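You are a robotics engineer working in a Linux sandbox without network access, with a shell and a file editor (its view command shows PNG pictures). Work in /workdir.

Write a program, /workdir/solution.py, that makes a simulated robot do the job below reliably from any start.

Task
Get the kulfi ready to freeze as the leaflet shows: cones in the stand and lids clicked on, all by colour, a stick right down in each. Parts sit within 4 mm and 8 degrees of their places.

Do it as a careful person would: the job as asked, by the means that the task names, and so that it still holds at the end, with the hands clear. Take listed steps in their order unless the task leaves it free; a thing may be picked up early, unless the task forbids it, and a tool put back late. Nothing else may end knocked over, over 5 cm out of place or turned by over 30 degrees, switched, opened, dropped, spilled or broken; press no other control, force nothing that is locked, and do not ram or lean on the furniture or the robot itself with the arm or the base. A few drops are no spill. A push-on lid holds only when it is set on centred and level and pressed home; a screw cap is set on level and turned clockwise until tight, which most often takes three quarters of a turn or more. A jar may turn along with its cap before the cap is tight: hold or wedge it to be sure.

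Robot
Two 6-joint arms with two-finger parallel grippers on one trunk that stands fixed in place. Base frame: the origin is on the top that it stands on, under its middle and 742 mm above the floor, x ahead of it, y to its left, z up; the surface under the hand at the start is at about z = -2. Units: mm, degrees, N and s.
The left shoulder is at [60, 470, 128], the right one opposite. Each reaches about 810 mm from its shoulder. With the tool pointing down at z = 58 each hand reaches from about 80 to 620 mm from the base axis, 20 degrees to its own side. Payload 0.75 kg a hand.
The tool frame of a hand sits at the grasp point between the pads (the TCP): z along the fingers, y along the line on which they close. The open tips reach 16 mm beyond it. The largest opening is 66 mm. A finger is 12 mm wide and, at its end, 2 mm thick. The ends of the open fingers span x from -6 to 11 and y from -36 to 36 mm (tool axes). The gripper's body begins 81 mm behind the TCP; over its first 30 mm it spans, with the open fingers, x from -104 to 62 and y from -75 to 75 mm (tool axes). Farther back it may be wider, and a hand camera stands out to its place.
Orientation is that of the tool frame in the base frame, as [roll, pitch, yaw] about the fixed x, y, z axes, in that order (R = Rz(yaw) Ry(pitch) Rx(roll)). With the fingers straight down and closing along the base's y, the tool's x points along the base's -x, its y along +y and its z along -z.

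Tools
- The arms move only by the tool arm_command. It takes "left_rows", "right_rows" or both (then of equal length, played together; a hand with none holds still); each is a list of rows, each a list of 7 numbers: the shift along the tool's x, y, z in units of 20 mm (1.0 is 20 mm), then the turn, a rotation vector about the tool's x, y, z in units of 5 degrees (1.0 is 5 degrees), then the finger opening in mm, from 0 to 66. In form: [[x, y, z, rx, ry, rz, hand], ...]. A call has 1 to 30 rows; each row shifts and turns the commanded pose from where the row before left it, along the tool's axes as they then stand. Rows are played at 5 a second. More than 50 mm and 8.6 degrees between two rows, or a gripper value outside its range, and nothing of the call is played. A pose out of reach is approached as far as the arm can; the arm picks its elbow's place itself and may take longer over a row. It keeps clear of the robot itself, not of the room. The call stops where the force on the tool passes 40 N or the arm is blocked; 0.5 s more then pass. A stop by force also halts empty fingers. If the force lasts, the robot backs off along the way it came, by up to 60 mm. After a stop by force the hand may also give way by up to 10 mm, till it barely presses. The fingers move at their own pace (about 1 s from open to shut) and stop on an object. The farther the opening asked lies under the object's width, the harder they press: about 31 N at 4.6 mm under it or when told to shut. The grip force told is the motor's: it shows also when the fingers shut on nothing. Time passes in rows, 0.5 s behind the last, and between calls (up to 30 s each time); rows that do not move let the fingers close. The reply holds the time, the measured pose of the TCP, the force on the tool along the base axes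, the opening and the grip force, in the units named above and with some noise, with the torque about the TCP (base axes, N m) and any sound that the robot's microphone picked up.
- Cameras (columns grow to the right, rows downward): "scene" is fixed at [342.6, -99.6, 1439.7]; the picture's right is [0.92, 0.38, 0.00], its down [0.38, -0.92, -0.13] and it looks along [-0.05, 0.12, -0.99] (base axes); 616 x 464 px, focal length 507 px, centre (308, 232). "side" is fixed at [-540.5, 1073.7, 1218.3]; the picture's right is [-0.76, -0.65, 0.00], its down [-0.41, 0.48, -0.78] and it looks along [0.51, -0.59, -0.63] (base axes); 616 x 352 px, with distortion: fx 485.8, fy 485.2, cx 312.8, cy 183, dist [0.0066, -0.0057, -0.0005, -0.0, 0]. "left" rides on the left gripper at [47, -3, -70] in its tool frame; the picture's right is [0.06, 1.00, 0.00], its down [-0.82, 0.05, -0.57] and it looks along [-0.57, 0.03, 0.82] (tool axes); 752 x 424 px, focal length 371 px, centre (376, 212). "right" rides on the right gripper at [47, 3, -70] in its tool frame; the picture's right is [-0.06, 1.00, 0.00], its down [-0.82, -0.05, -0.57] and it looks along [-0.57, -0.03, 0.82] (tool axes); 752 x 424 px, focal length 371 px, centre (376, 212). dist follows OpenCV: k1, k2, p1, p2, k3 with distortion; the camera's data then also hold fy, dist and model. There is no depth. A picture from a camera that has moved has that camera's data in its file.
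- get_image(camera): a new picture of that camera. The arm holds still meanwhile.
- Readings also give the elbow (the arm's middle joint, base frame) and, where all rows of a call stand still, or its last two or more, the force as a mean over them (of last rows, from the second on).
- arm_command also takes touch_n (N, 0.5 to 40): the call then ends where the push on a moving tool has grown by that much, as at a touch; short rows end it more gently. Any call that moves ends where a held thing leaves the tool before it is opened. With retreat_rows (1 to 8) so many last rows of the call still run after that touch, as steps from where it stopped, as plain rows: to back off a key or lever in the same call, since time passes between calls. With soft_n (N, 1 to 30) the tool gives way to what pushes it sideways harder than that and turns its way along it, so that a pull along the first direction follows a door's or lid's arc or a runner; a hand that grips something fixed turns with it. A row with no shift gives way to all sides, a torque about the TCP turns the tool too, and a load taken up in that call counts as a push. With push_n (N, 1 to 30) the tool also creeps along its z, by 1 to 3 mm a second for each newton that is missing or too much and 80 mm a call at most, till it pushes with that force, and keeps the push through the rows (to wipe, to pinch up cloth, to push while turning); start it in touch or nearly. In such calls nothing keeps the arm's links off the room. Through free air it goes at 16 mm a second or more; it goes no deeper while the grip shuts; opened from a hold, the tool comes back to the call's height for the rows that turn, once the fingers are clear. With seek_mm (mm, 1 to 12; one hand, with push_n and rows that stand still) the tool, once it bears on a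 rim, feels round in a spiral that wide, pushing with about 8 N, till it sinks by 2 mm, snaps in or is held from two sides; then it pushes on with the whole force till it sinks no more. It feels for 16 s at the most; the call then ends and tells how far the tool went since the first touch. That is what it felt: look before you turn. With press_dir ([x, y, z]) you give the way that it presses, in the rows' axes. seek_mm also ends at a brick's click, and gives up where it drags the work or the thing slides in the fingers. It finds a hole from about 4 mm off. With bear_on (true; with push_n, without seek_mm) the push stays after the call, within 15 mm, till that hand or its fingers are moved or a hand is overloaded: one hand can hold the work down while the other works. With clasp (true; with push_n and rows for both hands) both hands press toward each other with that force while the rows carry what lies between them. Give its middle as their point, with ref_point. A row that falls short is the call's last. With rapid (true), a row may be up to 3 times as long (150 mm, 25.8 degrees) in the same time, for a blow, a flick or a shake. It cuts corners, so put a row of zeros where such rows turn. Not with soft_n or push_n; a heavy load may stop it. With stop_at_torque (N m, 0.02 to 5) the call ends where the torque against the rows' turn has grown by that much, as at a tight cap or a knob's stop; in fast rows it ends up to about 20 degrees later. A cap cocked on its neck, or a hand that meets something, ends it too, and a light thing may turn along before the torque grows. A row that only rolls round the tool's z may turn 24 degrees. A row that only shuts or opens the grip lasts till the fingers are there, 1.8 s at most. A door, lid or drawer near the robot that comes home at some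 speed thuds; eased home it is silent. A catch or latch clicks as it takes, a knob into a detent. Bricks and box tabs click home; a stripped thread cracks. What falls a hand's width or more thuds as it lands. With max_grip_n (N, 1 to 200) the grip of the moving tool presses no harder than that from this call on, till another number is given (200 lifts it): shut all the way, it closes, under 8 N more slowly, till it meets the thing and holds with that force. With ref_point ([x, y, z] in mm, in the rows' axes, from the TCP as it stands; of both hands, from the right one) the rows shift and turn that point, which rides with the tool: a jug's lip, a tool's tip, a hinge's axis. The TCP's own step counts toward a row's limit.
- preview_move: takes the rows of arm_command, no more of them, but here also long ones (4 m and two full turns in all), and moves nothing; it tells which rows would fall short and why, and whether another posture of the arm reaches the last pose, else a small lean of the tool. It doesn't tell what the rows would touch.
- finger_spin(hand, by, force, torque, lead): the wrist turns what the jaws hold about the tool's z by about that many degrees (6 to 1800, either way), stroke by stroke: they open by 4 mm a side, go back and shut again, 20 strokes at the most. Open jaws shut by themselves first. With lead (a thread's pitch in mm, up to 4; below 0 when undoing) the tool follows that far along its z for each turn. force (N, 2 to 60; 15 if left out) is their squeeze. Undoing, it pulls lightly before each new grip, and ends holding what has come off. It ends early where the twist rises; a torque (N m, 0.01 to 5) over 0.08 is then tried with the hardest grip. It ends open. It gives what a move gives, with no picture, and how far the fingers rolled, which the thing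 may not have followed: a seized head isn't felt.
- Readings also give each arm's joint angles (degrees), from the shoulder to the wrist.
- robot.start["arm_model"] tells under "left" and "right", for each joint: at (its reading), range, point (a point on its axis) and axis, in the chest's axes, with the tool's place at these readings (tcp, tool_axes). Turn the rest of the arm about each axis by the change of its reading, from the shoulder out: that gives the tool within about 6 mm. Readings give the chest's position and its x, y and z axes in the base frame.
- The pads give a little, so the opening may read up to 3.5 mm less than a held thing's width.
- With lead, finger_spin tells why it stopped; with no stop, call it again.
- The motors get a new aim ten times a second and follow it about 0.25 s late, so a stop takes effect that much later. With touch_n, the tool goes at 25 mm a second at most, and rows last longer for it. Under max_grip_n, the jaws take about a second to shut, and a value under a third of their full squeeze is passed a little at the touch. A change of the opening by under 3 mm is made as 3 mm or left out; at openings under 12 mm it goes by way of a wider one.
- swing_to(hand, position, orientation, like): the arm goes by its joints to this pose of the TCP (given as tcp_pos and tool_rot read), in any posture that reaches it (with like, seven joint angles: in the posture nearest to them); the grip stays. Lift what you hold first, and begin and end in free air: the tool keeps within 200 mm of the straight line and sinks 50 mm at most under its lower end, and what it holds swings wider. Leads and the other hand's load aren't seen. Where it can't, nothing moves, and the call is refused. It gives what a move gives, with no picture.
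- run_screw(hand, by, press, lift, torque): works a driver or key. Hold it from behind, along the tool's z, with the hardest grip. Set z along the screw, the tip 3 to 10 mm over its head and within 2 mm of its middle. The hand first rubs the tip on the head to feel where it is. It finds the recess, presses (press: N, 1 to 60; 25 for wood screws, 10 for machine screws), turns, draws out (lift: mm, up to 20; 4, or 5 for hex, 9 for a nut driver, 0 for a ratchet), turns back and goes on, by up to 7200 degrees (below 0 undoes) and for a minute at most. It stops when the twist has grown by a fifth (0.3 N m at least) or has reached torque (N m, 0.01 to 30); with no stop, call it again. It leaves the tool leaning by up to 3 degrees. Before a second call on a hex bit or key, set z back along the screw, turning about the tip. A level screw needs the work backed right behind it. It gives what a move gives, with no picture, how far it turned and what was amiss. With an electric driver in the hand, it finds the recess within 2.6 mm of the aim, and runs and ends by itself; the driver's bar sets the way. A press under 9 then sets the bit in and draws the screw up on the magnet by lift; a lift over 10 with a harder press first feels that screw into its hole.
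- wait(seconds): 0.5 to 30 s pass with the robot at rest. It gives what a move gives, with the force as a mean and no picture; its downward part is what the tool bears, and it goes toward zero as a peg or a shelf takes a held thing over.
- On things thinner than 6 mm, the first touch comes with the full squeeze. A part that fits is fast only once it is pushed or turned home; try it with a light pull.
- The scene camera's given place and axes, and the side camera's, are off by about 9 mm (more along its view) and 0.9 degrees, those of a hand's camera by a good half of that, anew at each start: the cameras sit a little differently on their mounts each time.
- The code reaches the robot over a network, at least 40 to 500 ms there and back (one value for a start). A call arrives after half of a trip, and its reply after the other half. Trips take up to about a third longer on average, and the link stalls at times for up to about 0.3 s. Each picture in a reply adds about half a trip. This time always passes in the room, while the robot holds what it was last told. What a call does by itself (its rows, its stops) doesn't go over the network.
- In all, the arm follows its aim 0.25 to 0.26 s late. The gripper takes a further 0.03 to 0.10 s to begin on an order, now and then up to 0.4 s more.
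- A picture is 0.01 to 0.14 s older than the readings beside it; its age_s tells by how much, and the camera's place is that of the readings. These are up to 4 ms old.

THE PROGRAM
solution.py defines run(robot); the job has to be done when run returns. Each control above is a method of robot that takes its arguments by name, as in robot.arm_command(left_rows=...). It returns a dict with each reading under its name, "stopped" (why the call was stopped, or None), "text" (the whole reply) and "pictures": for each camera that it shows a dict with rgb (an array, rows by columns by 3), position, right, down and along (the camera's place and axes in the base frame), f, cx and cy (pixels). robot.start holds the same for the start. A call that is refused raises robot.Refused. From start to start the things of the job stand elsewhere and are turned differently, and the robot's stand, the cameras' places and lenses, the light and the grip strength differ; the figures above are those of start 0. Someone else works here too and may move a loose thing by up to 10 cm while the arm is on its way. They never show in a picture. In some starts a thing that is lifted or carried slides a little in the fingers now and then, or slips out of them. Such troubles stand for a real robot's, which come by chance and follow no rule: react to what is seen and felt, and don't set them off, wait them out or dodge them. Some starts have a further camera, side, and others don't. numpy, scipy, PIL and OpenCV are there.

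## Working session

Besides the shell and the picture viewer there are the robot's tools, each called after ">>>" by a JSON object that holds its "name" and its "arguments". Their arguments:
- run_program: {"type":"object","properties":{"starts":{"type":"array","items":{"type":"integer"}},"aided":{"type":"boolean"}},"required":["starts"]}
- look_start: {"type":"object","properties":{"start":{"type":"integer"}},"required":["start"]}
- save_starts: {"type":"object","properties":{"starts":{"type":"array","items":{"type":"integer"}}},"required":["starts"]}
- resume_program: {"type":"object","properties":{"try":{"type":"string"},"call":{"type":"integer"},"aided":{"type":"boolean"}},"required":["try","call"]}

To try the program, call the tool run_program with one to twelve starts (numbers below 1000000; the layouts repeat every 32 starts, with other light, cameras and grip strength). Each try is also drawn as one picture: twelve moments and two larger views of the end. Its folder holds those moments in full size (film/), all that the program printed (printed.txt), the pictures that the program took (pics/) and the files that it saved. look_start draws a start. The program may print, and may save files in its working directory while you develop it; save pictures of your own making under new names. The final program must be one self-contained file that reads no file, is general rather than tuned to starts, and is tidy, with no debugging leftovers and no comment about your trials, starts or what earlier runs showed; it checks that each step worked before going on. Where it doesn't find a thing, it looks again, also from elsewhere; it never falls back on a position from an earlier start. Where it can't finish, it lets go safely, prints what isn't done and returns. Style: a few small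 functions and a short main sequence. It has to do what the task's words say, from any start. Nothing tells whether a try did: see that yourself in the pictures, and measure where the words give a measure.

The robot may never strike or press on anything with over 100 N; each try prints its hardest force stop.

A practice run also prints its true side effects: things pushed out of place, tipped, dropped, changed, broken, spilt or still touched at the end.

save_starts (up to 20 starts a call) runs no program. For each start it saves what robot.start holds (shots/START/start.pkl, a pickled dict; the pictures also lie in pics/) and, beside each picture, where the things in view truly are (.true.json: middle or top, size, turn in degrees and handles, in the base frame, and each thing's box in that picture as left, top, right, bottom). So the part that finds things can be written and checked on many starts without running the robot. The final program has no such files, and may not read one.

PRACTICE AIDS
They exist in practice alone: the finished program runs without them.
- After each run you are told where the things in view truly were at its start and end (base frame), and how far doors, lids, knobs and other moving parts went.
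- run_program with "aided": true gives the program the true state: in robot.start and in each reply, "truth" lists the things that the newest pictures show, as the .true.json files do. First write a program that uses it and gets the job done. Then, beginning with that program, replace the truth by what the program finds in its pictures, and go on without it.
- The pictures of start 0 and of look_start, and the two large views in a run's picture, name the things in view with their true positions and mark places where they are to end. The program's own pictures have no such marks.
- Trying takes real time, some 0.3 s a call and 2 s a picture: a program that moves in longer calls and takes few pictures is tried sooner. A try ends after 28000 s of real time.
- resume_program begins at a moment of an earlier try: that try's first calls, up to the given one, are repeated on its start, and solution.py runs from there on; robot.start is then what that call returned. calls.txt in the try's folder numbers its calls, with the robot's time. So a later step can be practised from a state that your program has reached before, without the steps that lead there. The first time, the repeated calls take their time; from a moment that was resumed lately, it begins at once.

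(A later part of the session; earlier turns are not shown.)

```bash
cd /workdir && cat src/c_arm.py
```

```text
# ---------------------------------------------------------------- keeping clear

BLOCKED = 1000  # the cost of a posture that can't be taken
BODY = np.array([[x, y, -101, 20] for x, y in [(0, -55), (0, -30), (0, 0), (0, 30), (0, 55), (30, 0)]]
                + [[x, y, -100, 22] for x in (-32, -58, -84) for y in (-10, 10)]
                + [[51, 0, -77, 15], [-60, 0, -130, 35], [0, 0, -140, 42], [0, 0, -200, 42]], float)


def hand_balls(opening):
    """Balls (x, y, z, radius) in the tool frame that fill the hand, the fingertips first."""
    finger = [(3, 1, 13, 3), (3, 3, 5, 4.5), (3, 5, -5, 6), (3, 8, -18, 9), (2, 12, -36, 13), (0, 17, -62, 19)]
    return np.r_[[[a * x, b * (opening / 2 + y), z, r] for x, y, z, r in finger for a in (-1, 1) for b in (-1, 1)], BODY]


def bulk(kind):
    """Radius and height of a part."""
    return np.max(PROFILES[kind][1:], 0)[:2]


def outside(*excess):
    """Signed distance from a box, given how far a point lies beyond each pair of its faces."""
    return norm(np.maximum(np.stack(excess, -1), 0)) + np.minimum(np.max(excess, 0), 0)


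class Room:
    """What is known of the work place."""

    def __init__(self):
        self.stand, self.things, self.surveyed = None, [], False

    @property
    def table(self):
        return self.stand.pose[2, 3] - STAND_SIZE[2] if self.stand else 0

    def parts_gap(self, points, ignore=()):
        gap = np.full(points.shape[:-1], 300.0) if self.surveyed else points[..., 2] - 135
        for thing in self.things:
            if thing not in ignore:
                local, (radius, height) = apply(inv(thing.pose), points), bulk(thing.kind)
                gap = np.minimum(gap, outside(norm(local[..., :2]) - radius, np.abs(local[..., 2] - height / 2) - height / 2))
        if self.stand and self.stand not in ignore:
            local = apply(shift(STAND_SIZE * Z / 2) @ inv(self.stand.pose), points)
            gap = np.minimum(gap, outside(*np.moveaxis(np.abs(local) - STAND_SIZE / 2, -1, 0)))
        return gap

    def gap(self, balls, ignore):
        """Free space round each ball. The leaflet stands somewhere behind a slope, which therefore counts softly."""
        x, y, z, r = np.moveaxis(balls, -1, 0)
        table = z - self.table + np.where(r > 14, -12, 12)
        pole, wall = np.hypot(x, y) - 50, y + 565
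        feet = np.minimum(outside(np.hypot(x - 60, np.abs(y) - 470) - 75, z - 150), outside(x - 150, 372 - np.abs(y), z - 15))
        leaflet = outside(0.88 * (490 - x) + 0.47 * z, np.abs(y) - 240, z - 290) - r
        hard = np.min([self.parts_gap(balls[..., :3], ignore), table, pole, wall, feet], 0) - r
        return np.minimum(hard, np.maximum(leaflet, leaflet / 5 + 12))


# ---------------------------------------------------------------- moving an arm

PARK = np.array([0, -50, 115, 0, 100, 0.0])
OPEN = 66.0


class Trouble(Exception):
    """A step went wrong in a way that a fresh look and a new try may mend."""


class Arm:
    def __init__(self, robot, hand, room):
        self.robot, self.hand, self.room, self.other = robot, hand, room, None
        self.side = 1 if hand == "left" else -1
        self.shoulder = np.array([60, 470 * self.side, 128.0])
        self.errors, self.opening, self.held, self.hold = np.zeros(len(ERROR_SIZE)), OPEN, None, None
        self.note(robot.start)
        self.aim = self.q - DROOP
        picture = robot.start["pictures"][hand]
        camera = shift(picture["position"])
        camera[:3, :3] = np.c_[picture["right"], picture["down"], picture["along"]]
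        self.mount = to_pose(to_step(inv(self.tool) @ camera))

    def note(self, reply):
        self.reply, self.width = reply, reply[self.hand + "_grip_width"]
        roll, pitch, yaw = reply[self.hand + "_tool_rot"]
        self.q = inverse(shift(reply[self.hand + "_tcp_pos"] - self.shoulder) @ turn(2, yaw) @ turn(1, pitch) @ turn(0, roll))
        if self.held:
            self.held.pose = self.tool @ self.hold

    def links(self, q, errors=None):
        """Where elbow, wrist and tool truly are at these joint readings."""
        errors = self.errors if errors is None else errors
        foot = shift(self.shoulder) @ to_pose(np.r_[errors[12:17], 0])
        return [foot @ pose for pose in forward(q + joint_error(q, errors))]

    def joints(self, tool):
        q = inverse(inv(shift(self.shoulder) @ to_pose(np.r_[self.errors[12:17], 0])) @ tool)
        return q - joint_error(q - joint_error(q, self.errors), self.errors)

    @property
    def tool(self):
        return self.links(self.q)[2]

    @property
    def lens(self):
        return self.mount @ to_pose(self.errors[:6])

    def balls(self, q, opening):
        elbow, wrist, tool = self.links(q)
        hand = hand_balls(opening)
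        if self.held:
            radius, height = bulk(self.held.kind)
            size = min(radius, 8)
            spin, z = grid(np.arange(0, 360, 60 if radius > size else 360), np.linspace(size, height - size, int(height / 18) + 1))
            hand = np.r_[hand, np.c_[apply(self.hold, turn(2, spin)[:, :3, 0] * (radius - size) + np.outer(z, Z)), 0 * z + size]]
        forearm = np.linspace(elbow[..., :3, 3], wrist[..., :3, 3], 6, False, axis=-2)
        centres, radii = np.concatenate([apply(tool, hand[:, :3]), forearm], -2), np.r_[hand[:, 3], 55, 50, 35, 35, 35, 35]
        return np.concatenate([centres, np.broadcast_to(radii[:, None], centres[..., :1].shape)], -1)

    def clearance(self, q, opening=None, ignore=()):
        balls = self.balls(q, self.width if opening is None else opening)
        gap = self.room.gap(balls, [self.held, *ignore])
        others = self.other.balls(self.other.q, self.other.width)
        apart = (cdist(balls.reshape(-1, 4)[:, :3], others[:, :3]) - others[:, 3]).min(1).reshape(gap.shape)
        folded = norm(forward(q)[1][..., :2, 3]) - 160
        return np.minimum(np.minimum(gap, apart - balls[..., 3] - 15).min(-1), folded)

    def cost(self, q, opening=None, ignore=()):
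        """How awkward postures are: near joint limits, near obstacles, or twisted."""
        margin = np.minimum(q - LOW, HIGH - q).min(-1)
        cost, able = np.full(len(q), 3.0 * BLOCKED), margin > 0
        if able.any():
            gap = self.clearance(q[able], opening, ignore)
            cost[able] = (BLOCKED * (gap < 0) + 120 * np.exp(-np.maximum(gap, -10) / 7)
                          + 20 * np.exp(-margin[able] / 8) + np.abs(q[able, 3]) / 8)
        return cost

    def play(self, path, still=1, **options):
        """Follow joint readings, commanding each joint beyond its friction."""
        path = np.reshape(path, (-1, 6))
        ways = np.clip(np.diff(np.r_[[self.q], path], axis=0) / 0.06, -1, 1)
        aims = np.r_[[self.aim], path - DROOP + friction(path) * ways]
        self.send(np.r_[aims, aims[[-1] * still]], **options)

    def send(self, aims, **options):
        poses = forward(aims)[2]
        rows = np.c_[to_step(inv(poses[:-1]) @ poses[1:]) / [20, 20, 20, 5, 5, 5], np.full(len(aims) - 1, self.opening)]
        for first in range(0, len(rows), 30):
            self.note(self.robot.arm_command(**{self.hand + "_rows": rows[first:first + 30].round(5).tolist()}, **options))
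            self.aim = aims[:first + 31][-1]
            if self.reply["stopped"]:
                self.aim = self.q.copy()
                raise Trouble(f"the {self.hand} arm was stopped: {self.reply['stopped']}")
        self.aim = self.q - DROOP + np.clip(self.aim - self.q + DROOP, -friction(self.q), friction(self.q))

    def grip(self, opening, **options):
        self.opening = opening
        self.play([], 2, **options)

    def slide(self, tool, pace=10, **options):
        """Move the tool straight to a pose."""
        step = to_step(inv(self.tool) @ tool)
        count = int(max(norm(step[:3]) / pace, norm(step[3:]) / 4)) + 1
        path = self.joints(self.tool @ to_pose(np.outer(np.arange(1, count + 1) / count, step)))
        self.play(np.clip(path, LOW - 4, HIGH), **options)

    def route(self, goal):
        """A short, clear way through joint space."""
        random, share = np.random.default_rng(0), np.linspace(0, 1, 41)[:, None]
        best = -np.inf, None
        for spread in (0, 3, 6, 10, 15, 20, 30):
            count = 16 if spread else 1
            bends = random.normal([0, -1, -0.3, 0, 1, 0], [0.4, 0.6, 0.8, 0.5, 0.8, 0.8], (2, count, 1, 6)) * spread
            paths = (self.q + share * (goal - self.q) + bends[0] * np.minimum(share / 0.15, (1 - share) / 0.85)
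                     + bends[1] * np.minimum(share / 0.85, (1 - share) / 0.15))
            paths = np.clip(paths, np.minimum(LOW, self.q), np.maximum(HIGH, self.q))
            gap, places = self.clearance(paths), forward(paths)[2][..., :3, 3]
            need = np.minimum(*(gap[:, [end]] - 3 + 0.15 * norm(places - places[:, [end]]) for end in (0, -1)))
            spare = np.minimum((gap - np.minimum(need, 25)).min(1), 0) - norm(np.diff(places, axis=1)).sum(1) / 1e4
            best = max(best, (spare.max(), paths[spare.argmax()]), key=lambda entry: entry[0])
            if best[0] > -1:
                break
        if best[0] < -20:
            raise Trouble(f"the {self.hand} arm finds no clear way")
        return best[1]

    def travel(self, goal):
        path = self.route(goal)
        poses = forward(path)[2]
        steps = to_step(inv(poses[:-1]) @ poses[1:])
        rows = np.r_[0, np.cumsum(np.maximum(norm(steps[:, :3]) / 28, norm(steps[:, 3:]) / 6))]
        marks = np.linspace(0, rows[-1], int(rows[-1]) + 2)[1:]
        marks = np.r_[marks[0] / 3, marks[:-1], rows[-1] - marks[0] / 3, rows[-1]]
        self.play(np.transpose([np.interp(marks, rows, joint) for joint in path.T]))

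    def look(self):
        picture = self.robot.get_image(camera=self.hand)["pictures"][self.hand]
        return View(picture, self.tool @ self.lens, [(arm.tool, arm.width) for arm in (self, self.other)])

    def viewpoints(self, target, distance, way, slant, roll):
        """Postures that show the target above the fingers, from that compass way, slant and roll."""
        eye = shift(target) @ turn(2, way) @ turn(1, slant) @ shift(np.multiply.outer(distance, Z))
        return self.joints(eye @ turn(2, roll) @ turn(0, 180) @ turn(1, 22) @ shift(-self.lens[:3, 3]))

    def go_best(self, q, cost):
        cost = cost + self.cost(q) + norm(q - self.q) / 20
        if cost.min() >= BLOCKED:
            raise Trouble(f"the {self.hand} arm has no room there")
        self.travel(q[cost.argmin()])

    def look_at(self, target, distance, slant=30, way=None):
        """A view of the target from about that slant, and from about that compass way if one is given."""
        ways, slants, rolls = grid(np.arange(0, 360, 15), slant + np.array([-12, 0, 12]), np.arange(-180, 180, 30))
        astray = 0 if way is None else np.abs((ways - way + 180) % 360 - 180) / 2
        self.go_best(self.viewpoints(target, distance, ways, slants, rolls), astray + np.abs(slants - slant) / 2 + np.abs(rolls) / 15)
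        return self.look()


# ---------------------------------------------------------------- learning the arms' errors

def spot_stand(arm):
    for x, y in [(330, -40), (330, 60), (330, -140), (240, -40), (420, -40), (330, 0)]:
        stand = find_stand(arm.look_at([x, y, 50], 340), np.array([x, y, 50.0]), 130)
        if stand:
            return replace(stand, pose=shift(stand.pose[:3, 3]) @ turn(2, heading(stand.pose[:3, 0])))
    raise Trouble("the stand isn't to be seen")


def fit_errors(arm, sightings, stand, freedom):
    """Set the arm's errors so that its sightings of the stand agree; gives the stand's pose and each one's miss."""
    q, seen = map(np.array, zip(*sightings))

    def misses(x):
        return to_step(inv(stand @ to_pose(np.r_[x[-4:-1], 0, 0, x[-1]])) @ arm.links(q, x[:-4])[2] @ arm.mount @ to_pose(x[:6]) @ seen)

    x = solve(lambda x: (misses(x) / [0.5, 0.5, 0.5, 0.25, 0.25, 0.12]).ravel(), np.r_[ERROR_SIZE, freedom], 12)
    arm.errors = x[:-4]
    return stand @ to_pose(np.r_[x[-4:-1], 0, 0, x[-1]]), misses(x)


def calibrate(arm, freedom):
    """Look at the stand from all round, to learn where the hand and its camera truly are."""
    random, sightings, stand = np.random.default_rng(1), [], arm.room.stand
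    for twist in np.linspace(-165, 165, 12):
        q = arm.viewpoints(stand.pose[:3, 3], *random.uniform([200, 0, 10, 0], [330, 360, 50, 360], (300, 4)).T)
        alike = sum(25 * np.exp(-norm(q[:, :5] - old[:5]) / 25) for old, _ in sightings)
        arm.go_best(q, np.abs(q[:, 5] - twist) + alike - np.abs(q[:, 3]) / 8)
        view = arm.look()
        seen = find_stand(view, stand.pose[:3, 3], 70)
        if seen:
            sightings.append((arm.q, inv(view.camera) @ seen.pose))
    stand.pose, misses = fit_errors(arm, sightings, stand.pose, freedom)
    return sightings, misses
```

```bash
cd /workdir && cat src/d_job.py; cat dev/x3.py
```

```text
# ---------------------------------------------------------------- finding the parts

SLEEVE = 32
SURVEY = [(220, 170), (430, 170), (430, 360), (330, 290), (240, 360)]


def rests(kind, table):
    """The ways in which a loose part may lie: flat on tray, board or table, tipped over, or leaning on an edge."""
    if kind == "stick":
        return [Thing(kind, None, shift((table + 10) * Z), sunk=SLEEVE)]
    height, step, tilt = (12.2, 12, 84.5) if kind == "cone" else (8, 60, 18)
    tipped = shift((table + height) * Z) @ turn(2, np.arange(0, 360, step)) @ turn(1, tilt)
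    return [Thing(kind, None, pose) for pose in [shift((table + 10) * Z), shift(table * Z), *tipped]]


def refind(thing, views, half=12, freedom=LOOSE, least=0.5):
    found = search([thing], views, thing.middle, half, freedom)
    return found[0] if found and found[0].support > least else None


def name_colours(things, shades):
    """Give each thing the colour that suits it; of the two alike in hue, brown is darker and orange stronger."""
    costs = [np.abs((np.array(FILLING_HUES if thing.filling_up else [*HUES.values()]) - hue + 180) % 360 - 180) / 8
             + [0, 0, 0, light / 30, -strength / 30] - 15 * thing.support for thing, (light, strength, hue) in zip(things, shades)]
    return [replace(things[i], colour=[*HUES][k]) for i, k in zip(*linear_sum_assignment(costs))]


def survey(arm, kinds):
    room, centre = arm.room, np.array([330, 280 * arm.side, 0])
    views = [arm.look_at([x, y * arm.side, 40], 340, 25) for x, y in SURVEY]
    for kind in kinds:
        sure, shades = [], []
        for thing in search(rests(kind, room.table), views, centre, 260):
            if thing.support > (0.55 if len(sure) >= 5 else 0.35):
                view = arm.look_at(thing.middle, 260, 30)
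                thing = refind(thing, [view])
                if thing:
                    sure.append(thing), shades.append(shade(thing, [view, *views]))
        room.things += name_colours(sure, shades)


# ---------------------------------------------------------------- handling the parts

PAD = 8  # the middle of the grip lies so far beyond the TCP
GRIP_AT = {"cone": 72, "lid": 11.5, "stick": 120}
GAPE = {"cone": 62, "lid": 66, "stick": 30}
BASE = {"cone": "ring", "lid": "cone", "stick": "lid"}  # what each part is set in or on
SEAT = {"ring": 0, "cone": -46.5, "lid": 26, "stick": -44}  # the foot of a part in its place, above the rings
MOUTH = {"ring": 0, "cone": 85, "lid": 22}
HOVER = 25


def stroke(kind):
    """How far a part goes down from the mouth of its base."""
    return SEAT[BASE[kind]] + MOUTH[BASE[kind]] - SEAT[kind]


def holds(kind, tilt, spin):
    """Tool poses in the frame of the part that is gripped."""
    return shift(GRIP_AT[kind] * Z) @ turn(2, spin) @ turn(1, 180 + tilt) @ shift(-PAD * Z)


def place_of(room, kind, colour):
    return shift(apply(room.stand.pose, HOLES[colour] + SEAT[kind] * Z))


def setting_cost(arm, thing, tools):
    """How awkward these tool poses are for setting the thing in its place."""
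    bare = copy(arm)
    bare.held = None
    mates = [other for other in arm.room.things if other.colour == thing.colour]
    return sum(bare.cost(arm.joints(shift(height * Z) @ tools), GAPE[thing.kind] - 8, mates) for height in (0, stroke(thing.kind) + HOVER))


def choose_grasp(arm, thing):
    """The tool pose from which the thing is best taken, so that it can also be set in its place."""
    kind, tilts, spins = thing.kind, np.arange(-60, 61, 5), np.arange(0, 360, 15)
    tilt, spin = grid(tilts, spins)
    later = setting_cost(arm, thing, place_of(arm.room, kind, thing.colour) @ holds(kind, tilt, spin))
    cost = np.repeat(later.reshape(len(tilts), -1).min(1), len(spins)) + np.abs(tilt) / 2
    if kind == "cone" and not thing.filling_up:
        tilt, spin = grid(np.r_[-110:-59:5, 60:111:5], [0, 180])
        cost = np.abs(np.abs(tilt) - 85) / 2
    take = along(thing.pose[:3, 2], thing.pose[:3, 3]) @ holds(kind, tilt, spin)
    cost += sum(arm.cost(arm.joints(tool), GAPE[kind], [thing]) for tool in (take, take @ shift(-60 * Z), shift(50 * Z) @ take))
    cost += 150 * take[:, 2, 1] ** 2
    if cost.min() >= BLOCKED:
        raise Trouble("there is no room to take it")
    return take[cost.argmin()]


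def sight_cost(arm, eyes, point, ignore):
    """How much stands between each eye and the point."""
    rays = point + unit(eyes - point)[:, None] * np.arange(35, 190, 8)[:, None]
    others = arm.other.balls(arm.other.q, arm.other.width)
    free = (cdist(rays.reshape(-1, 3), others[:, :3]) - others[:, 3]).min(1).reshape(rays.shape[:2])
    return 40 * np.exp(-free.min(1).clip(-10) / 10) + 25 * np.exp(-arm.room.parts_gap(rays, ignore).min(1).clip(-10) / 8)


def watch(arm, point, ignore):
    """Two views of the point from the side, about a right angle apart."""
    ways, slants, rolls = grid(np.arange(0, 360, 10), [42, 50, 58, 66], np.arange(-180, 180, 30))
    q, views = arm.viewpoints(point, 210, ways, slants, rolls), []
    eyes = apply(shift(point) @ turn(2, ways[::12]) @ turn(1, slants[::12]), Z)
    cost = (arm.cost(q) + np.repeat(sight_cost(arm, eyes, point, ignore), 12) + np.abs(slants - 58) / 2).reshape(36, -1)
    best = (np.argsort(cost, 1)[:, :8] + cost.shape[1] * np.arange(36)[:, None]).ravel()
    q, ways, cost = q[best], ways[best], cost.ravel()[best]
    pairs = cost + (cost + norm(q - arm.q) / 30)[:, None] + cdist(q, q) / 15 + 100 * np.cos(np.radians(ways - ways[:, None])) ** 2
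    if pairs.min() >= BLOCKED:
        raise Trouble(f"the {arm.hand} arm has no room to watch")
    for i in np.unravel_index(pairs.argmin(), pairs.shape):
        arm.travel(q[i])
        views.append(arm.look())
    return views


def measure(room, thing, views, guesses=None, freedom=LOOSE):
    """Set the thing to where the views show it."""
    views = [view.past(room.things, thing) for view in views]
    found = search([replace(thing, pose=pose) for pose in ([thing.pose] if guesses is None else guesses)], views, thing.middle, 12, freedom)
    if not found or found[0].support < 0.35:
        raise Trouble(f"the {thing.colour} {thing.kind} isn't where it should be")
    thing.pose, thing.support = found[0].pose, found[0].support


def swing_upright(arm, cone):
    """Loosen the grip near the mouth of a lying cone, so that it swings foot down."""
    pinch, place = apply(arm.tool, PAD * Z), place_of(arm.room, "cone", cone.colour)
    arm.grip(0, max_grip_n=5)
    arm.grip(0, max_grip_n=3)
    arm.grip(0)
    arm.grip(0, max_grip_n=200)
    arm.hold = inv(arm.tool) @ shift(pinch - GRIP_AT["cone"] * Z)


def pick(arm, thing):
    take, spot = choose_grasp(arm, thing), GRIP_AT[thing.kind] * Z
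    before, arm.opening = apply(thing.pose, spot), max(GAPE[thing.kind], 50)
    arm.travel(arm.joints(take @ shift(-60 * Z)))
    measure(arm.room, thing, [arm.look()], freedom=np.array([5, 5, 1.5, 2, 2, 2]))
    take, arm.opening = shift(apply(thing.pose, spot) - before) @ take, GAPE[thing.kind]
    for back in (28, 8, 0):
        arm.slide(take @ shift(-back * Z))
    arm.grip(0)
    if abs(arm.width + 2 - 2 * bulk(thing.kind)[0]) > (3 if thing.kind == "stick" else 5):
        raise Trouble("the grip missed it")
    arm.held, arm.hold, thing.sunk = thing, inv(arm.tool) @ thing.pose, 0
    lying = thing.kind == "cone" and not thing.filling_up
    arm.slide(shift((85 if lying else 50) * Z) @ arm.tool)
    if lying:
        swing_upright(arm, thing)


def line_up(arm, thing, base):
    """Bring the held thing over its base, see both with the other hand, and lower it to the mouth."""
    mouth = apply(base.pose, MOUTH[base.kind] * Z)
    tools = shift(mouth) @ turn(2, np.arange(0, 360, 5)) @ inv(arm.hold)
    arm.go_best(arm.joints(shift(HOVER * Z) @ tools), setting_cost(arm, thing, shift(-stroke(thing.kind) * Z) @ tools))
    views = watch(arm.other, mouth + 10 * Z, [thing, base])
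    swings, slides = grid(np.arange(-12, 13, 3), [-8, -4, 0, 4, 8])
    measure(arm.room, thing, views, arm.tool @ shift(PAD * Z) @ turn(1, swings) @ shift(-PAD * Z) @ arm.hold @ shift(np.outer(slides, Z)))
    measure(arm.room, base, views)
    arm.hold = inv(arm.tool) @ thing.pose
    tools = shift(apply(base.pose, MOUTH[base.kind] * Z)) @ turn(2, np.arange(0, 360, 1)) @ inv(arm.hold)
    goal = tools[norm(to_step(inv(arm.tool) @ tools)[:, 3:]).argmin()]
    for height in (14, 8, 4, 3, 2):
        arm.slide(shift(height * Z) @ goal, 5)
        if height < 5 and norm((thing.pose - goal @ arm.hold)[:2, 3]) < 0.7:
            break
    return goal
def tr(t):
    T=[x for x in ROBOT.truth if x['name'].endswith(t.kind)];c=apply(t.pose,Z*bulk(t.kind)[1]/2)
    if not T: return 'no truth'
    x=min(T,key=lambda x:norm(apply(W,x['centre'])-c));return f"d{(apply(W,x['centre'])-c).round(1)} tilt {x['tilt']}/{lean(t.pose):.0f} rel{(apply(inv(ROOM.stand.pose)@W,x['centre'])-HOLES[t.colour]-Z*bulk(t.kind)[1]/2).round(1)}"
_measure=measure
def measure(room,t,views,*a,**k):
    p=t.pose.copy();m=t.middle
    try: _measure(room,t,views,*a,**k)
    except Trouble as e: print('   !!',e)
    print('   measure',t.kind,[v.n for v in views],round(t.support,2),(t.middle-m).round(1),'foot',(t.pose[:3,3]-p[:3,3]).round(1),'z',round(t.pose[2,3]-room.stand.pose[2,3],1),tr(t))
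def extra(a): return [l[:150] for l in a.reply['text'].split('\n') if not l.startswith(('left','right','chest','clock','stops so'))]
def st(a,t,G,tag): print('    ',tag,(t.pose[:3,3]-G[:3,3]).round(1),round(lean(t.pose),1),a.reply[a.hand+'_force'],a.width,tr(t),extra(a))
def press(a,t,G,Fs):
    aim=a.aim.copy();q=a.q.copy();J=np.array([(forward(q+d)[2][2,3]-forward(q)[2][2,3])/.01 for d in np.eye(6)*.01])*57.3/1000
    for F in Fs:
        new=aim+np.degrees(-F*J/[43,265,227,78,37,10]);a.send(np.array([a.aim,(a.aim+new)/2,new,new]));a.aim=new;st(a,t,G,f'F{F}')
def put(a,t,base,i):
    goal=line_up(a,t,base);G=goal@a.hold;st(a,t,G,f'lined {a.q.round()}');k=t.kind
    try:
        if k=='lid':
            goal=shift([[0,0,0],[1.5,0,0],[0,0,0],[0,3,0],[0,0,0]][i])@goal
            if i in(1,3): a.slide(shift(2*Z)@goal);st(a,t,G,'off')
            a.slide(shift(-3*Z)@goal,4);st(a,t,G,'-3');a.slide(shift(-8*Z)@goal,4);st(a,t,G,'-8')
            if i in(2,4):
                for n in (10,20): a.play([],10,push_n=n,press_dir=(-a.tool[2,:3]).round(4).tolist());st(a,t,G,f'push{n}')
            else: press(a,t,G,(5,10,15,20,0))
        else:
            for d in ((15,stroke(k)) if k=='cone' else (8,30,60,stroke(k)-8,stroke(k),stroke(k)+4)): a.slide(shift(-d*Z)@goal,6);st(a,t,G,f'-{d}')
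            if k=='stick' and i%2: press(a,t,G,(5,10,0))
    except Trouble as e: st(a,t,G,'!!')
    a.grip(GAPE[k]-8);a.held=None;t.pose=shift(-stroke(k)*Z)@G;t.sunk=dict(cone=50,lid=0,stick=92)[k]
    a.slide(a.tool@shift(-60*Z));measure(a.room,t,[a.look(),a.other.look()],shift(np.outer([-4,0,4,8,12],Z))@t.pose);say('  done')
    a.other.travel(PARK)
def run(robot):
    global W,ROOM
    ROOM=room=Room();L,R=Arm(robot,'left',room),Arm(robot,'right',room);L.other,R.other=R,L
    R.travel(PARK);room.stand=spot_stand(L)
    calibrate(L,[40,40,20,8]);survey(L,['cone']);L.travel(PARK)
    calibrate(R,[0,0,0,0]);survey(R,['lid','stick']);R.travel(PARK);room.surveyed=True
    t=TRUTH['kulfi stand'];W=room.stand.pose@inv(shift([*t['centre'][:2],t['foot_top_z'][1]])@turn(2,t['yaw']))
    say(*[f'{t.colour[:2]}{t.support:.2f}' for t in room.things])
    D={(t.kind,t.colour):t for t in room.things+[Thing('ring',c,place_of(room,'ring',c)) for c in HOLES]}
    for a,kind in((L,'cone'),(R,'lid'),(R,'stick')):
        for i,t in enumerate(sorted([t for t in room.things if t.kind==kind],key=lambda t:-norm(place_of(room,kind,t.colour)[:3,3]-a.shoulder))):
            say(kind,t.colour,round(lean(t.pose)))
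            try: pick(a,t);print('   picked',a.width,tr(t));put(a,t,D[BASE[kind],t.colour],i)
            except Trouble as e:
                say('!!!',e,extra(a),tr(t));a.grip(66);a.held=None;a.slide(shift(60*Z)@a.tool);a.look();a.other.travel(PARK)
        a.opening=66;a.travel(PARK)
```

```bash
cd /workdir && cat dev/hook.py dev/mock.py dev/show.py dev/zoom.py dev/s3.py dev/ld.py; ls runs; ls runs/012_start3 | head; du -sh runs; df -h . | tail -1
```

```text
# ======== development hooks
import pickle, time, traceback
np.set_printoptions(precision=2,suppress=True,linewidth=220,legacy="1.25")
import builtins
OUT=[]
def print(*a): OUT.append(' '.join(map(str,a)))
LOG=[];TRUTH={}
class Rec:
    def __init__(s,robot): s.r=robot;s.start=robot.start;s.Refused=robot.Refused;s.n=0;s.truth=robot.start.get('truth');s.clock=0;s.up(robot.start)
    def up(s,r):
        s.clock=r.get('clock',s.clock)
        if r.get('truth'):
            s.truth=r['truth']
            for t in r['truth']: TRUTH[t['name']]=t
    def __getattr__(s,name):
        def f(**kw):
            r=getattr(s.r,name)(**kw);s.n+=1;s.up(r)
            LOG.append(dict(n=s.n,name=name,kw=kw,r={k:v for k,v in r.items() if k!='pictures'}))
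            return r
        return f
def say(*a): print(f'[{ROBOT.n} {ROBOT.clock:.0f}s]',*a)
_look=Arm.look
def look(self,*a,**k):
    v=_look(self,*a,**k);v.n=ROBOT.n
    LOG[-1].update(h=self.hand,camera=v.camera,tool=self.tool,opening=self.width,q=self.q,f=v.f,jpg=cv2.imencode('.png',v.rgb)[1],other=(self.other.tool,self.other.width),
        things=[(t.kind,t.colour,t.pose.copy()) for t in self.room.things],stand=self.room.stand and self.room.stand.pose.copy(),where=[f.name for f in traceback.extract_stack()[-5:-1]])
    return v
Arm.look=look
_send=Arm.send
def send(self,aims,*a,**k):
    q0=self.q;i=len(LOG)
    try: return _send(self,aims,*a,**k)
    finally:
        if len(LOG)>i: LOG[-1].update(h=self.hand,q0=q0,aims=aims,q=self.q,tool=self.tool,where=[f.name for f in traceback.extract_stack()[-5:-1]])
Arm.send=send
_fit=fit
FITS=[]
def fit(thing,views,*a,**k):
    t=_fit(thing,views,*a,**k);FITS.append(([getattr(v,'n',0) for v in views],t.kind,t.colour,t.pose.copy(),t.support,thing.pose.copy()));return t
_run=run
def run(robot):
    global ROBOT
    ROBOT=Rec(robot);t0=time.time()
    try: _run(ROBOT)
    except Exception: print(traceback.format_exc()[-900:])
    finally:
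        pickle.dump((LOG,FITS),open('log.pkl','wb'));say('cpu',round(time.process_time()),'real',round(time.time()-t0))
        open('out.txt','w').write('\n'.join(OUT)+'\n');builtins.print('\n'.join(OUT)[-160:])
"""crude kinematic stand-in for the simulator"""
import sys,json,pickle,os
sys.path.insert(0,'/workdir');import solution as S
from solution import *
RGB=dict(blue=(50,100,220),pink=(240,110,160),green=(60,180,65),brown=(140,80,50),orange=(245,135,55))
LAY=json.load(open('/workdir/dev/layouts.json'))
class Mock:
    class Refused(Exception): pass
    def __init__(s,n):
        rng=s.rng=np.random.default_rng(n);st=pickle.load(open(f'/workdir/shots/{n}/start.pkl','rb'));s.t=0;s.things=[];s.held={};s.C={};s.w={};s.mount={};s.worst=(99,);s.pics=0
        T=LAY[str(n)];t=[t for t in T if t['name']=='kulfi stand'][0];s.stand=shift([*t['centre'][:2],t['foot_top_z'][1]])@turn(2,t['yaw']);s.z=t['foot_top_z'][0]
        for t in T:
            k=t['name'].split()[-1]
            if k in('cone','lid'):
                c=np.array(t['centre']);az=heading(c-[370,310*np.sign(c[1]),0])+rng.uniform(-50,50)
                s.things.append(Thing(k,t['name'].split()[0],shift(c)@turn(2,az)@turn(1,t['tilt'])@shift(-Z*t['size'][2]/2)))
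        K=sorted([t for t in T if t['name']=='kulfi stick'],key=lambda t:t['centre'][0]);d=turn(2,K[0]['yaw']+90)[:3,0]
        for i in range(5):
            p=np.r_[K[0]['centre'][:2],s.z+10]+d*50*i;s.things+=[Thing('stick',None,shift(p)),Thing('sleeve',None,shift(p))]
        s.board=shift(p-d*100)@turn(2,K[0]['yaw']+90)
        for k,sg in(('cone',1),('lid',-1)):
            for c in HUES:
                while not any(t.kind==k and t.colour==c for t in s.things):
                    p=np.r_[rng.uniform(180,450),sg*rng.uniform(200,330),s.z]
                    if min(norm((t.pose[:3,3]-p)[:2]) for t in s.things)>70 and norm(p-s.stand[:3,3])>170: s.things.append(Thing(k,c,shift(p)))
        for h in('left','right'):
            r,p,y=st[h+'_tool_rot'];s.C[h]=shift(st[h+'_tcp_pos'])@turn(2,y)@turn(1,p)@turn(0,r);s.w[h]=66.;P=st['pictures'][h]
            c=shift(P['position']);c[:3,:3]=np.c_[P['right'],P['down'],P['along']];s.mount[h]=to_pose(to_step(inv(s.C[h])@c))
        s.sh={h:shift([60,470*g,128]) for h,g in(('left',1),('right',-1))}
        s.q={h:inverse(inv(s.sh[h])@s.C[h]) for h in s.C};s.C={h:s.sh[h]@forward(s.q[h]-DROOP)[2] for h in s.C}
        s.start=dict(s.reply(),pictures=st['pictures'])
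    def T(s,h): return s.sh[h]@forward(s.q[h])[2]
    def truth(s):
        return [dict(name='kulfi stand',centre=(s.stand[:3,3]-27*Z).tolist(),yaw=heading(s.stand[:3,0]),tilt=0,foot_top_z=[s.z,s.z+54])]+[dict(name=(t.colour+' ' if t.colour else '')+'kulfi '+t.kind,centre=apply(t.pose,Z*bulk(t.kind)[1]/2).round().tolist(),tilt=round(lean(t.pose)),yaw=0) for t in s.things if t.kind!='sleeve']
    def reply(s,text=''):
        r=dict(stopped=None,text=text,clock=s.t,truth=s.truth())
        for h in s.q:
            T=s.T(h);r.update({h+'_tcp_pos':T[:3,3].round(1).tolist(),h+'_tool_rot':Rotation.from_matrix(T[:3,:3]).as_euler('xyz',degrees=True).round(1).tolist(),h+'_grip_width':s.w[h],h+'_force':[0,0,0],h+'_wrist_torque':[0,0,0],h+'_grasp_force':0})
        return r
    def arm_command(s,left_rows=None,right_rows=None,**kw):
        h,rows=('left',left_rows) if left_rows else ('right',right_rows)
        if not 0<len(rows)<=30: raise s.Refused('rows')
        for r in np.array(rows,float):
            if norm(r[:3])>2.5 or norm(r[3:6])>1.72 or not 0<=r[6]<=66 or not np.isfinite(r).all(): raise s.Refused(str(r))
            s.C[h]=s.C[h]@to_pose(r[:6]*[20,20,20,5,5,5]);a=inverse(inv(s.sh[h])@s.C[h])+DROOP;s.q[h]=np.clip(s.q[h],a-friction(a),a+friction(a));s.t+=.2;T=s.T(h)
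            if h in s.held:
                t,g=s.held[h];t.pose=T@g
                if r[6]>s.w[h]: del s.held[h];s.drop(t)
            if h not in s.held:
                for t in s.things:
                    l=apply(inv(t.pose)@T,8*Z);R,H=bulk(t.kind)
                    if t.kind!='sleeve' and norm(l[:2])<7 and 0<l[2]<H and r[6]<2*R-2<s.w[h]: s.held[h]=t,inv(T)@t.pose;s.w[h]=2*R-2;break
                else: s.w[h]=r[6]
        s.t+=.7;return s.reply()
    def drop(s,t):
        l=apply(inv(s.stand),t.pose[:3,3]);c=min(HOLES,key=lambda c:norm((HOLES[c]-l)[:2]));d=norm((HOLES[c]-l)[:2])
        if d<dict(cone=7,lid=3,stick=5)[t.kind] and lean(t.pose)<15: t.pose=s.stand@shift(HOLES[c]+Z*getattr(S,'SEAT',dict(cone=-51,lid=22,stick=-45))[t.kind])
        else: print('MOCK drop',t.kind,t.colour,round(d,1),round(lean(t.pose)));t.pose=shift([*t.pose[:2,3],s.z]) if lean(t.pose)<20 else t.pose
    def get_image(s,camera):
        h=camera;C=s.T(h)@s.mount[h];eye=C[:3,3];im=np.full((424,752,3),(110,118,110),np.uint8);s.pics+=1
        def poly(P,col):
            l=(P-eye)@C[:3,:3]
            if l[:,2].min()>5: cv2.fillConvexPoly(big,cv2.convexHull(np.int32(((l[:,:2]/l[:,2:]*370.8+[376,212])*3-.5)*16)),[int(c) for c in col],8,4)
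        big=cv2.resize(im,None,fx=3,fy=3)
        poly(apply(s.board,[[-140,-30,0],[140,-30,0],[140,200,0],[-140,200,0]]),(215,170,115))
        F=[];plate=s.stand[2,3]-1.5
        for t in s.things+[Thing('ring',c,s.stand@shift(p)) for c,p in HOLES.items()]:
            pr=np.array(PROFILES[t.kind],float);o=turn(2,np.arange(0,361,10))[:,:3,0];e=apply(inv(t.pose),eye);inside=(np.abs(apply(inv(s.stand),t.pose[:3,3])[:2])<[115,75]).all()
            for i in range(t.kind in('ring','sleeve'),len(pr)-1):
                (r0,z0,_),(r1,z1,_)=pr[i:i+2];low=(plate+(45 if t.kind=='stick' else 0) if inside else s.z+42 if t.kind=='stick' and lean(t.pose)<9 else -99)-t.pose[2,3]
                if t.kind in('cone','stick'):
                    if max(z0,z1)<low: continue
                    if z0<low: r0,z0=np.interp(low,[z0,z1],[r0,r1]),low
                A=o*r0+Z*z0;B=o*r1+Z*z1;n=unit(unit(o[1:]+o[:-1])*(z1-z0)-Z*(r1-r0));col=np.array((225,185,115) if t.kind in('stick','sleeve') else RGB[t.colour] if t.kind!='cone' or i==2 else (200,200,200) if i<5 else (220,215,190) if t.colour=='blue' else RGB[t.colour])
                for j in np.flatnonzero(((e-A[:-1])*n).sum(1)>0):
                    P=apply(t.pose,[A[j],A[j+1],B[j+1],B[j]]);F.append((norm(apply(t.pose,Z*bulk(t.kind)[1])-eye)+300*(t.kind=='ring'),-int(z1>=z0),-i,P,col*(.7+.3*(t.pose[2,:3]@n[j]))*(.7 if z1<z0 else 1)))
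        poly(apply(s.stand,[[-115,-75,-1.5],[115,-75,-1.5],[115,75,-1.5],[-115,75,-1.5]]),(190,185,180))
        for f in sorted(F,key=lambda f:(-f[0],-f[1],-f[2])): poly(*f[3:])
        for g in s.q:
            for sd in(-1,1): poly(apply(s.T(g),[[x,sd*(s.w[g]/2+y),z] for z,th in((16,2),(-40,24)) for x in(-6,6) for y in(1,th)]),(25,22,20))
        s.t+=.3;rgb=np.uint8(np.clip(cv2.resize(big,(752,424),interpolation=cv2.INTER_AREA)+s.rng.normal(0,1.5,im.shape),0,255))
        return dict(stopped=None,text='',truth=s.truth(),pictures={h:dict(rgb=rgb,f=370.8,cx=376,cy=212,position=eye,right=C[:3,0],down=C[:3,1],along=C[:3,2])})
if __name__=='__main__':
    for n in sys.argv[1:]:
        os.makedirs(f'/workdir/runs/mock_start{n}',exist_ok=True);os.chdir(f'/workdir/runs/mock_start{n}')
        m=Mock(int(n));S.run(m)
        done=sum(min(norm((apply(inv(m.stand),t.pose[:3,3])-h)[:2]) for h in HOLES.values())<1 for t in m.things)
        print('MOCK',n,'placed',done,'pics',m.pics,'t',round(m.t))
"""show.py run n1 n2 ... : pictures with the best fits made in them"""
from base import *
L,F=LG(sys.argv[1]);P=[e for e in L if 'jpg' in e];out=[];scale=.7;cols=3;plain=False;sel=[]
for a in sys.argv[2:]:
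    if a[0]=='s': scale=float(a[1:]);cols=int(2.2/scale)
    elif a=='plain': plain=True
    elif '-' in a: lo,hi=map(int,a.split('-'));sel+=[e for e in P if lo<=e['n']<=hi]
    else: sel.append(min(P,key=lambda e:abs(e['n']-int(a))))
for e in sel:
    v=VW(e);im=cv2.resize(v.rgb[...,::-1],None,fx=scale,fy=scale,interpolation=cv2.INTER_AREA if scale<1 else cv2.INTER_CUBIC)
    for kind in [] if plain else list(PROFILES)+['stand']:
      for t in distinct([Thing(k,c,p,s) for ns,k,c,p,s,_ in F if e['n'] in ns and k==kind],25)[:7]:
        px=v.project(v.expect(t)[0])*scale
        for p in px:
            if np.abs(p).max()<1e4: cv2.circle(im,tuple(np.int32(np.round(p))),int(scale>1),(255,0,255) if kind!='cone' else (0,0,255),-1)
        cv2.putText(im,f'{t.support:.2f}',tuple(np.int32(np.clip(px.max(0),15,im.shape[1::-1])-[30,3])),0,.45,(0,255,255),1)
    cv2.putText(im,f"{e['n']} {e['h'][0]} {' '.join(e['where'][-2:])}",(4,im.shape[0]-6),0,.5,(0,255,0),1);out.append(im)
mont(out,'/tmp/m.png',min(cols,len(out)))
"""zoom.py run:n[:kind] ... [hNN] [xS] [cN] [plain]: crops round the best fit"""
from base import *
half,scale,cols,plain=80,2,5,False;out=[];C={}
for a in sys.argv[1:]:
    if a=='plain': plain=True
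    elif a[0]=='h': half=int(a[1:])
    elif a[0]=='x': scale=float(a[1:])
    elif a[0]=='c' and a[1:].isdigit(): cols=int(a[1:])
    elif '_' in a: L,F=LG(a)
    elif a in PROFILES: kind=a
    else:
        e=[e for e in L if e['n']==int(a)][0];v=VW(e)
        T=distinct([Thing(k,c,p,s) for ns,k,c,p,s,_ in F if e['n'] in ns and k==kind],25)[:1]
        at=apply(T[0].pose,Z*bulk(kind)[1]/2) if T else apply(v.camera,[0,-45,200])
        im=crop(v,[] if plain else T,half,scale,at);cv2.putText(im,f"{a} {T[0].support if T else 0:.2f}",(4,14),0,.5,(0,160,0),1);out.append(im)
mont(out,'/tmp/m.png',min(cols,len(out)))
from s2 import *
def torque(q):
    a=np.radians(q.T);sin,cos=np.sin(a[1]+a[2]),np.cos(a[1]+a[2]);el=3.5*sin+.7*(cos*np.cos(a[3])*np.sin(a[4])+sin*np.cos(a[4]))
    return np.stack([0*sin,el+5.9*np.sin(a[1]+.2),el,-.7*sin*np.sin(a[3])*np.sin(a[4]),.7*(cos*np.sin(a[4])+sin*np.cos(a[3])*np.cos(a[4])),0*sin],-1)
for run in('012_start3','012_start12','012_start7','012_start1','011_start0'):
  for h in('left','right'):
    E=load(run,h);Q=np.array([e['q'] for e in E]);dq=Q-np.array([e['q0'] for e in E]);B=np.array([e['Cs'][-1] for e in E]);T=torque(Q)
    last=np.array([e['A'][-1]-e['A'][max(0,len(e['A'])-5)] for e in E]);s=np.sign(last);sl=np.array([len(e['A'])<9 for e in E])[:,None]
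    ok=np.where(sl,dq*s>.2,np.abs(last)>[1,3.5,1.5,1,1,1]);C0=forward(E[0]['q0'])[2]
    def res(x,full=False):
        A=inverse(C0@to_pose(x)@B);R=[];P=[]
        for j in range(6):
            M=np.c_[s[:,j],s[:,j]*np.abs(T[:,j])*(j==1),-T[:,j]][ok[:,j]];y=(A-Q)[ok[:,j],j];p=np.linalg.lstsq(M,y,rcond=None)[0];R.append(y-M@p);P.append(p)
        return (np.array(P),np.array([r.std() for r in R])) if full else np.concatenate(R)
    x=least_squares(res,np.zeros(6),loss='soft_l1',f_scale=.3).x;P,sd=res(x,True)
    print(run[4:],h[0],len(E),'A0-q0',inverse(C0@to_pose(x))-E[0]['q0'],'fr',P[:,0],P[1,1].round(3),'sag',P[1:5,2].round(2),'sd',sd)
import pickle,glob,cv2,numpy as np
from mont import mont
def load(d): return pickle.load(open(glob.glob(f'/workdir/runs/{d}/log.pkl')[0],'rb'))
def shots(d,tag=None): return [e for e in load(d) if e['kind']=='shot' and (tag is None or e['tag'].startswith(tag))]
def bgr(e): return np.ascontiguousarray(e['pic']['rgb'][...,::-1])
002_start1
004_start0
005_start0
005_start1
006_start0
006_start3
006_start5
007_start1
007_start10
007_start19
007_start21
007_start3
007_start7
008_start0
009_start0
009_start3
009_start7
010_start0
010_start12
010_start7
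011_start0
011_start1
011_start3
012_start0
012_start1
012_start12
012_start3
012_start7
013_start3
014_start3
mock_start1
mock_start3
mock_start7
calls.txt
film
film.png
log.pkl
out.txt
pics
printed.txt
solution.py
1.5G	runs
/dev/vda        252G  4.0G   78G   5% /
```

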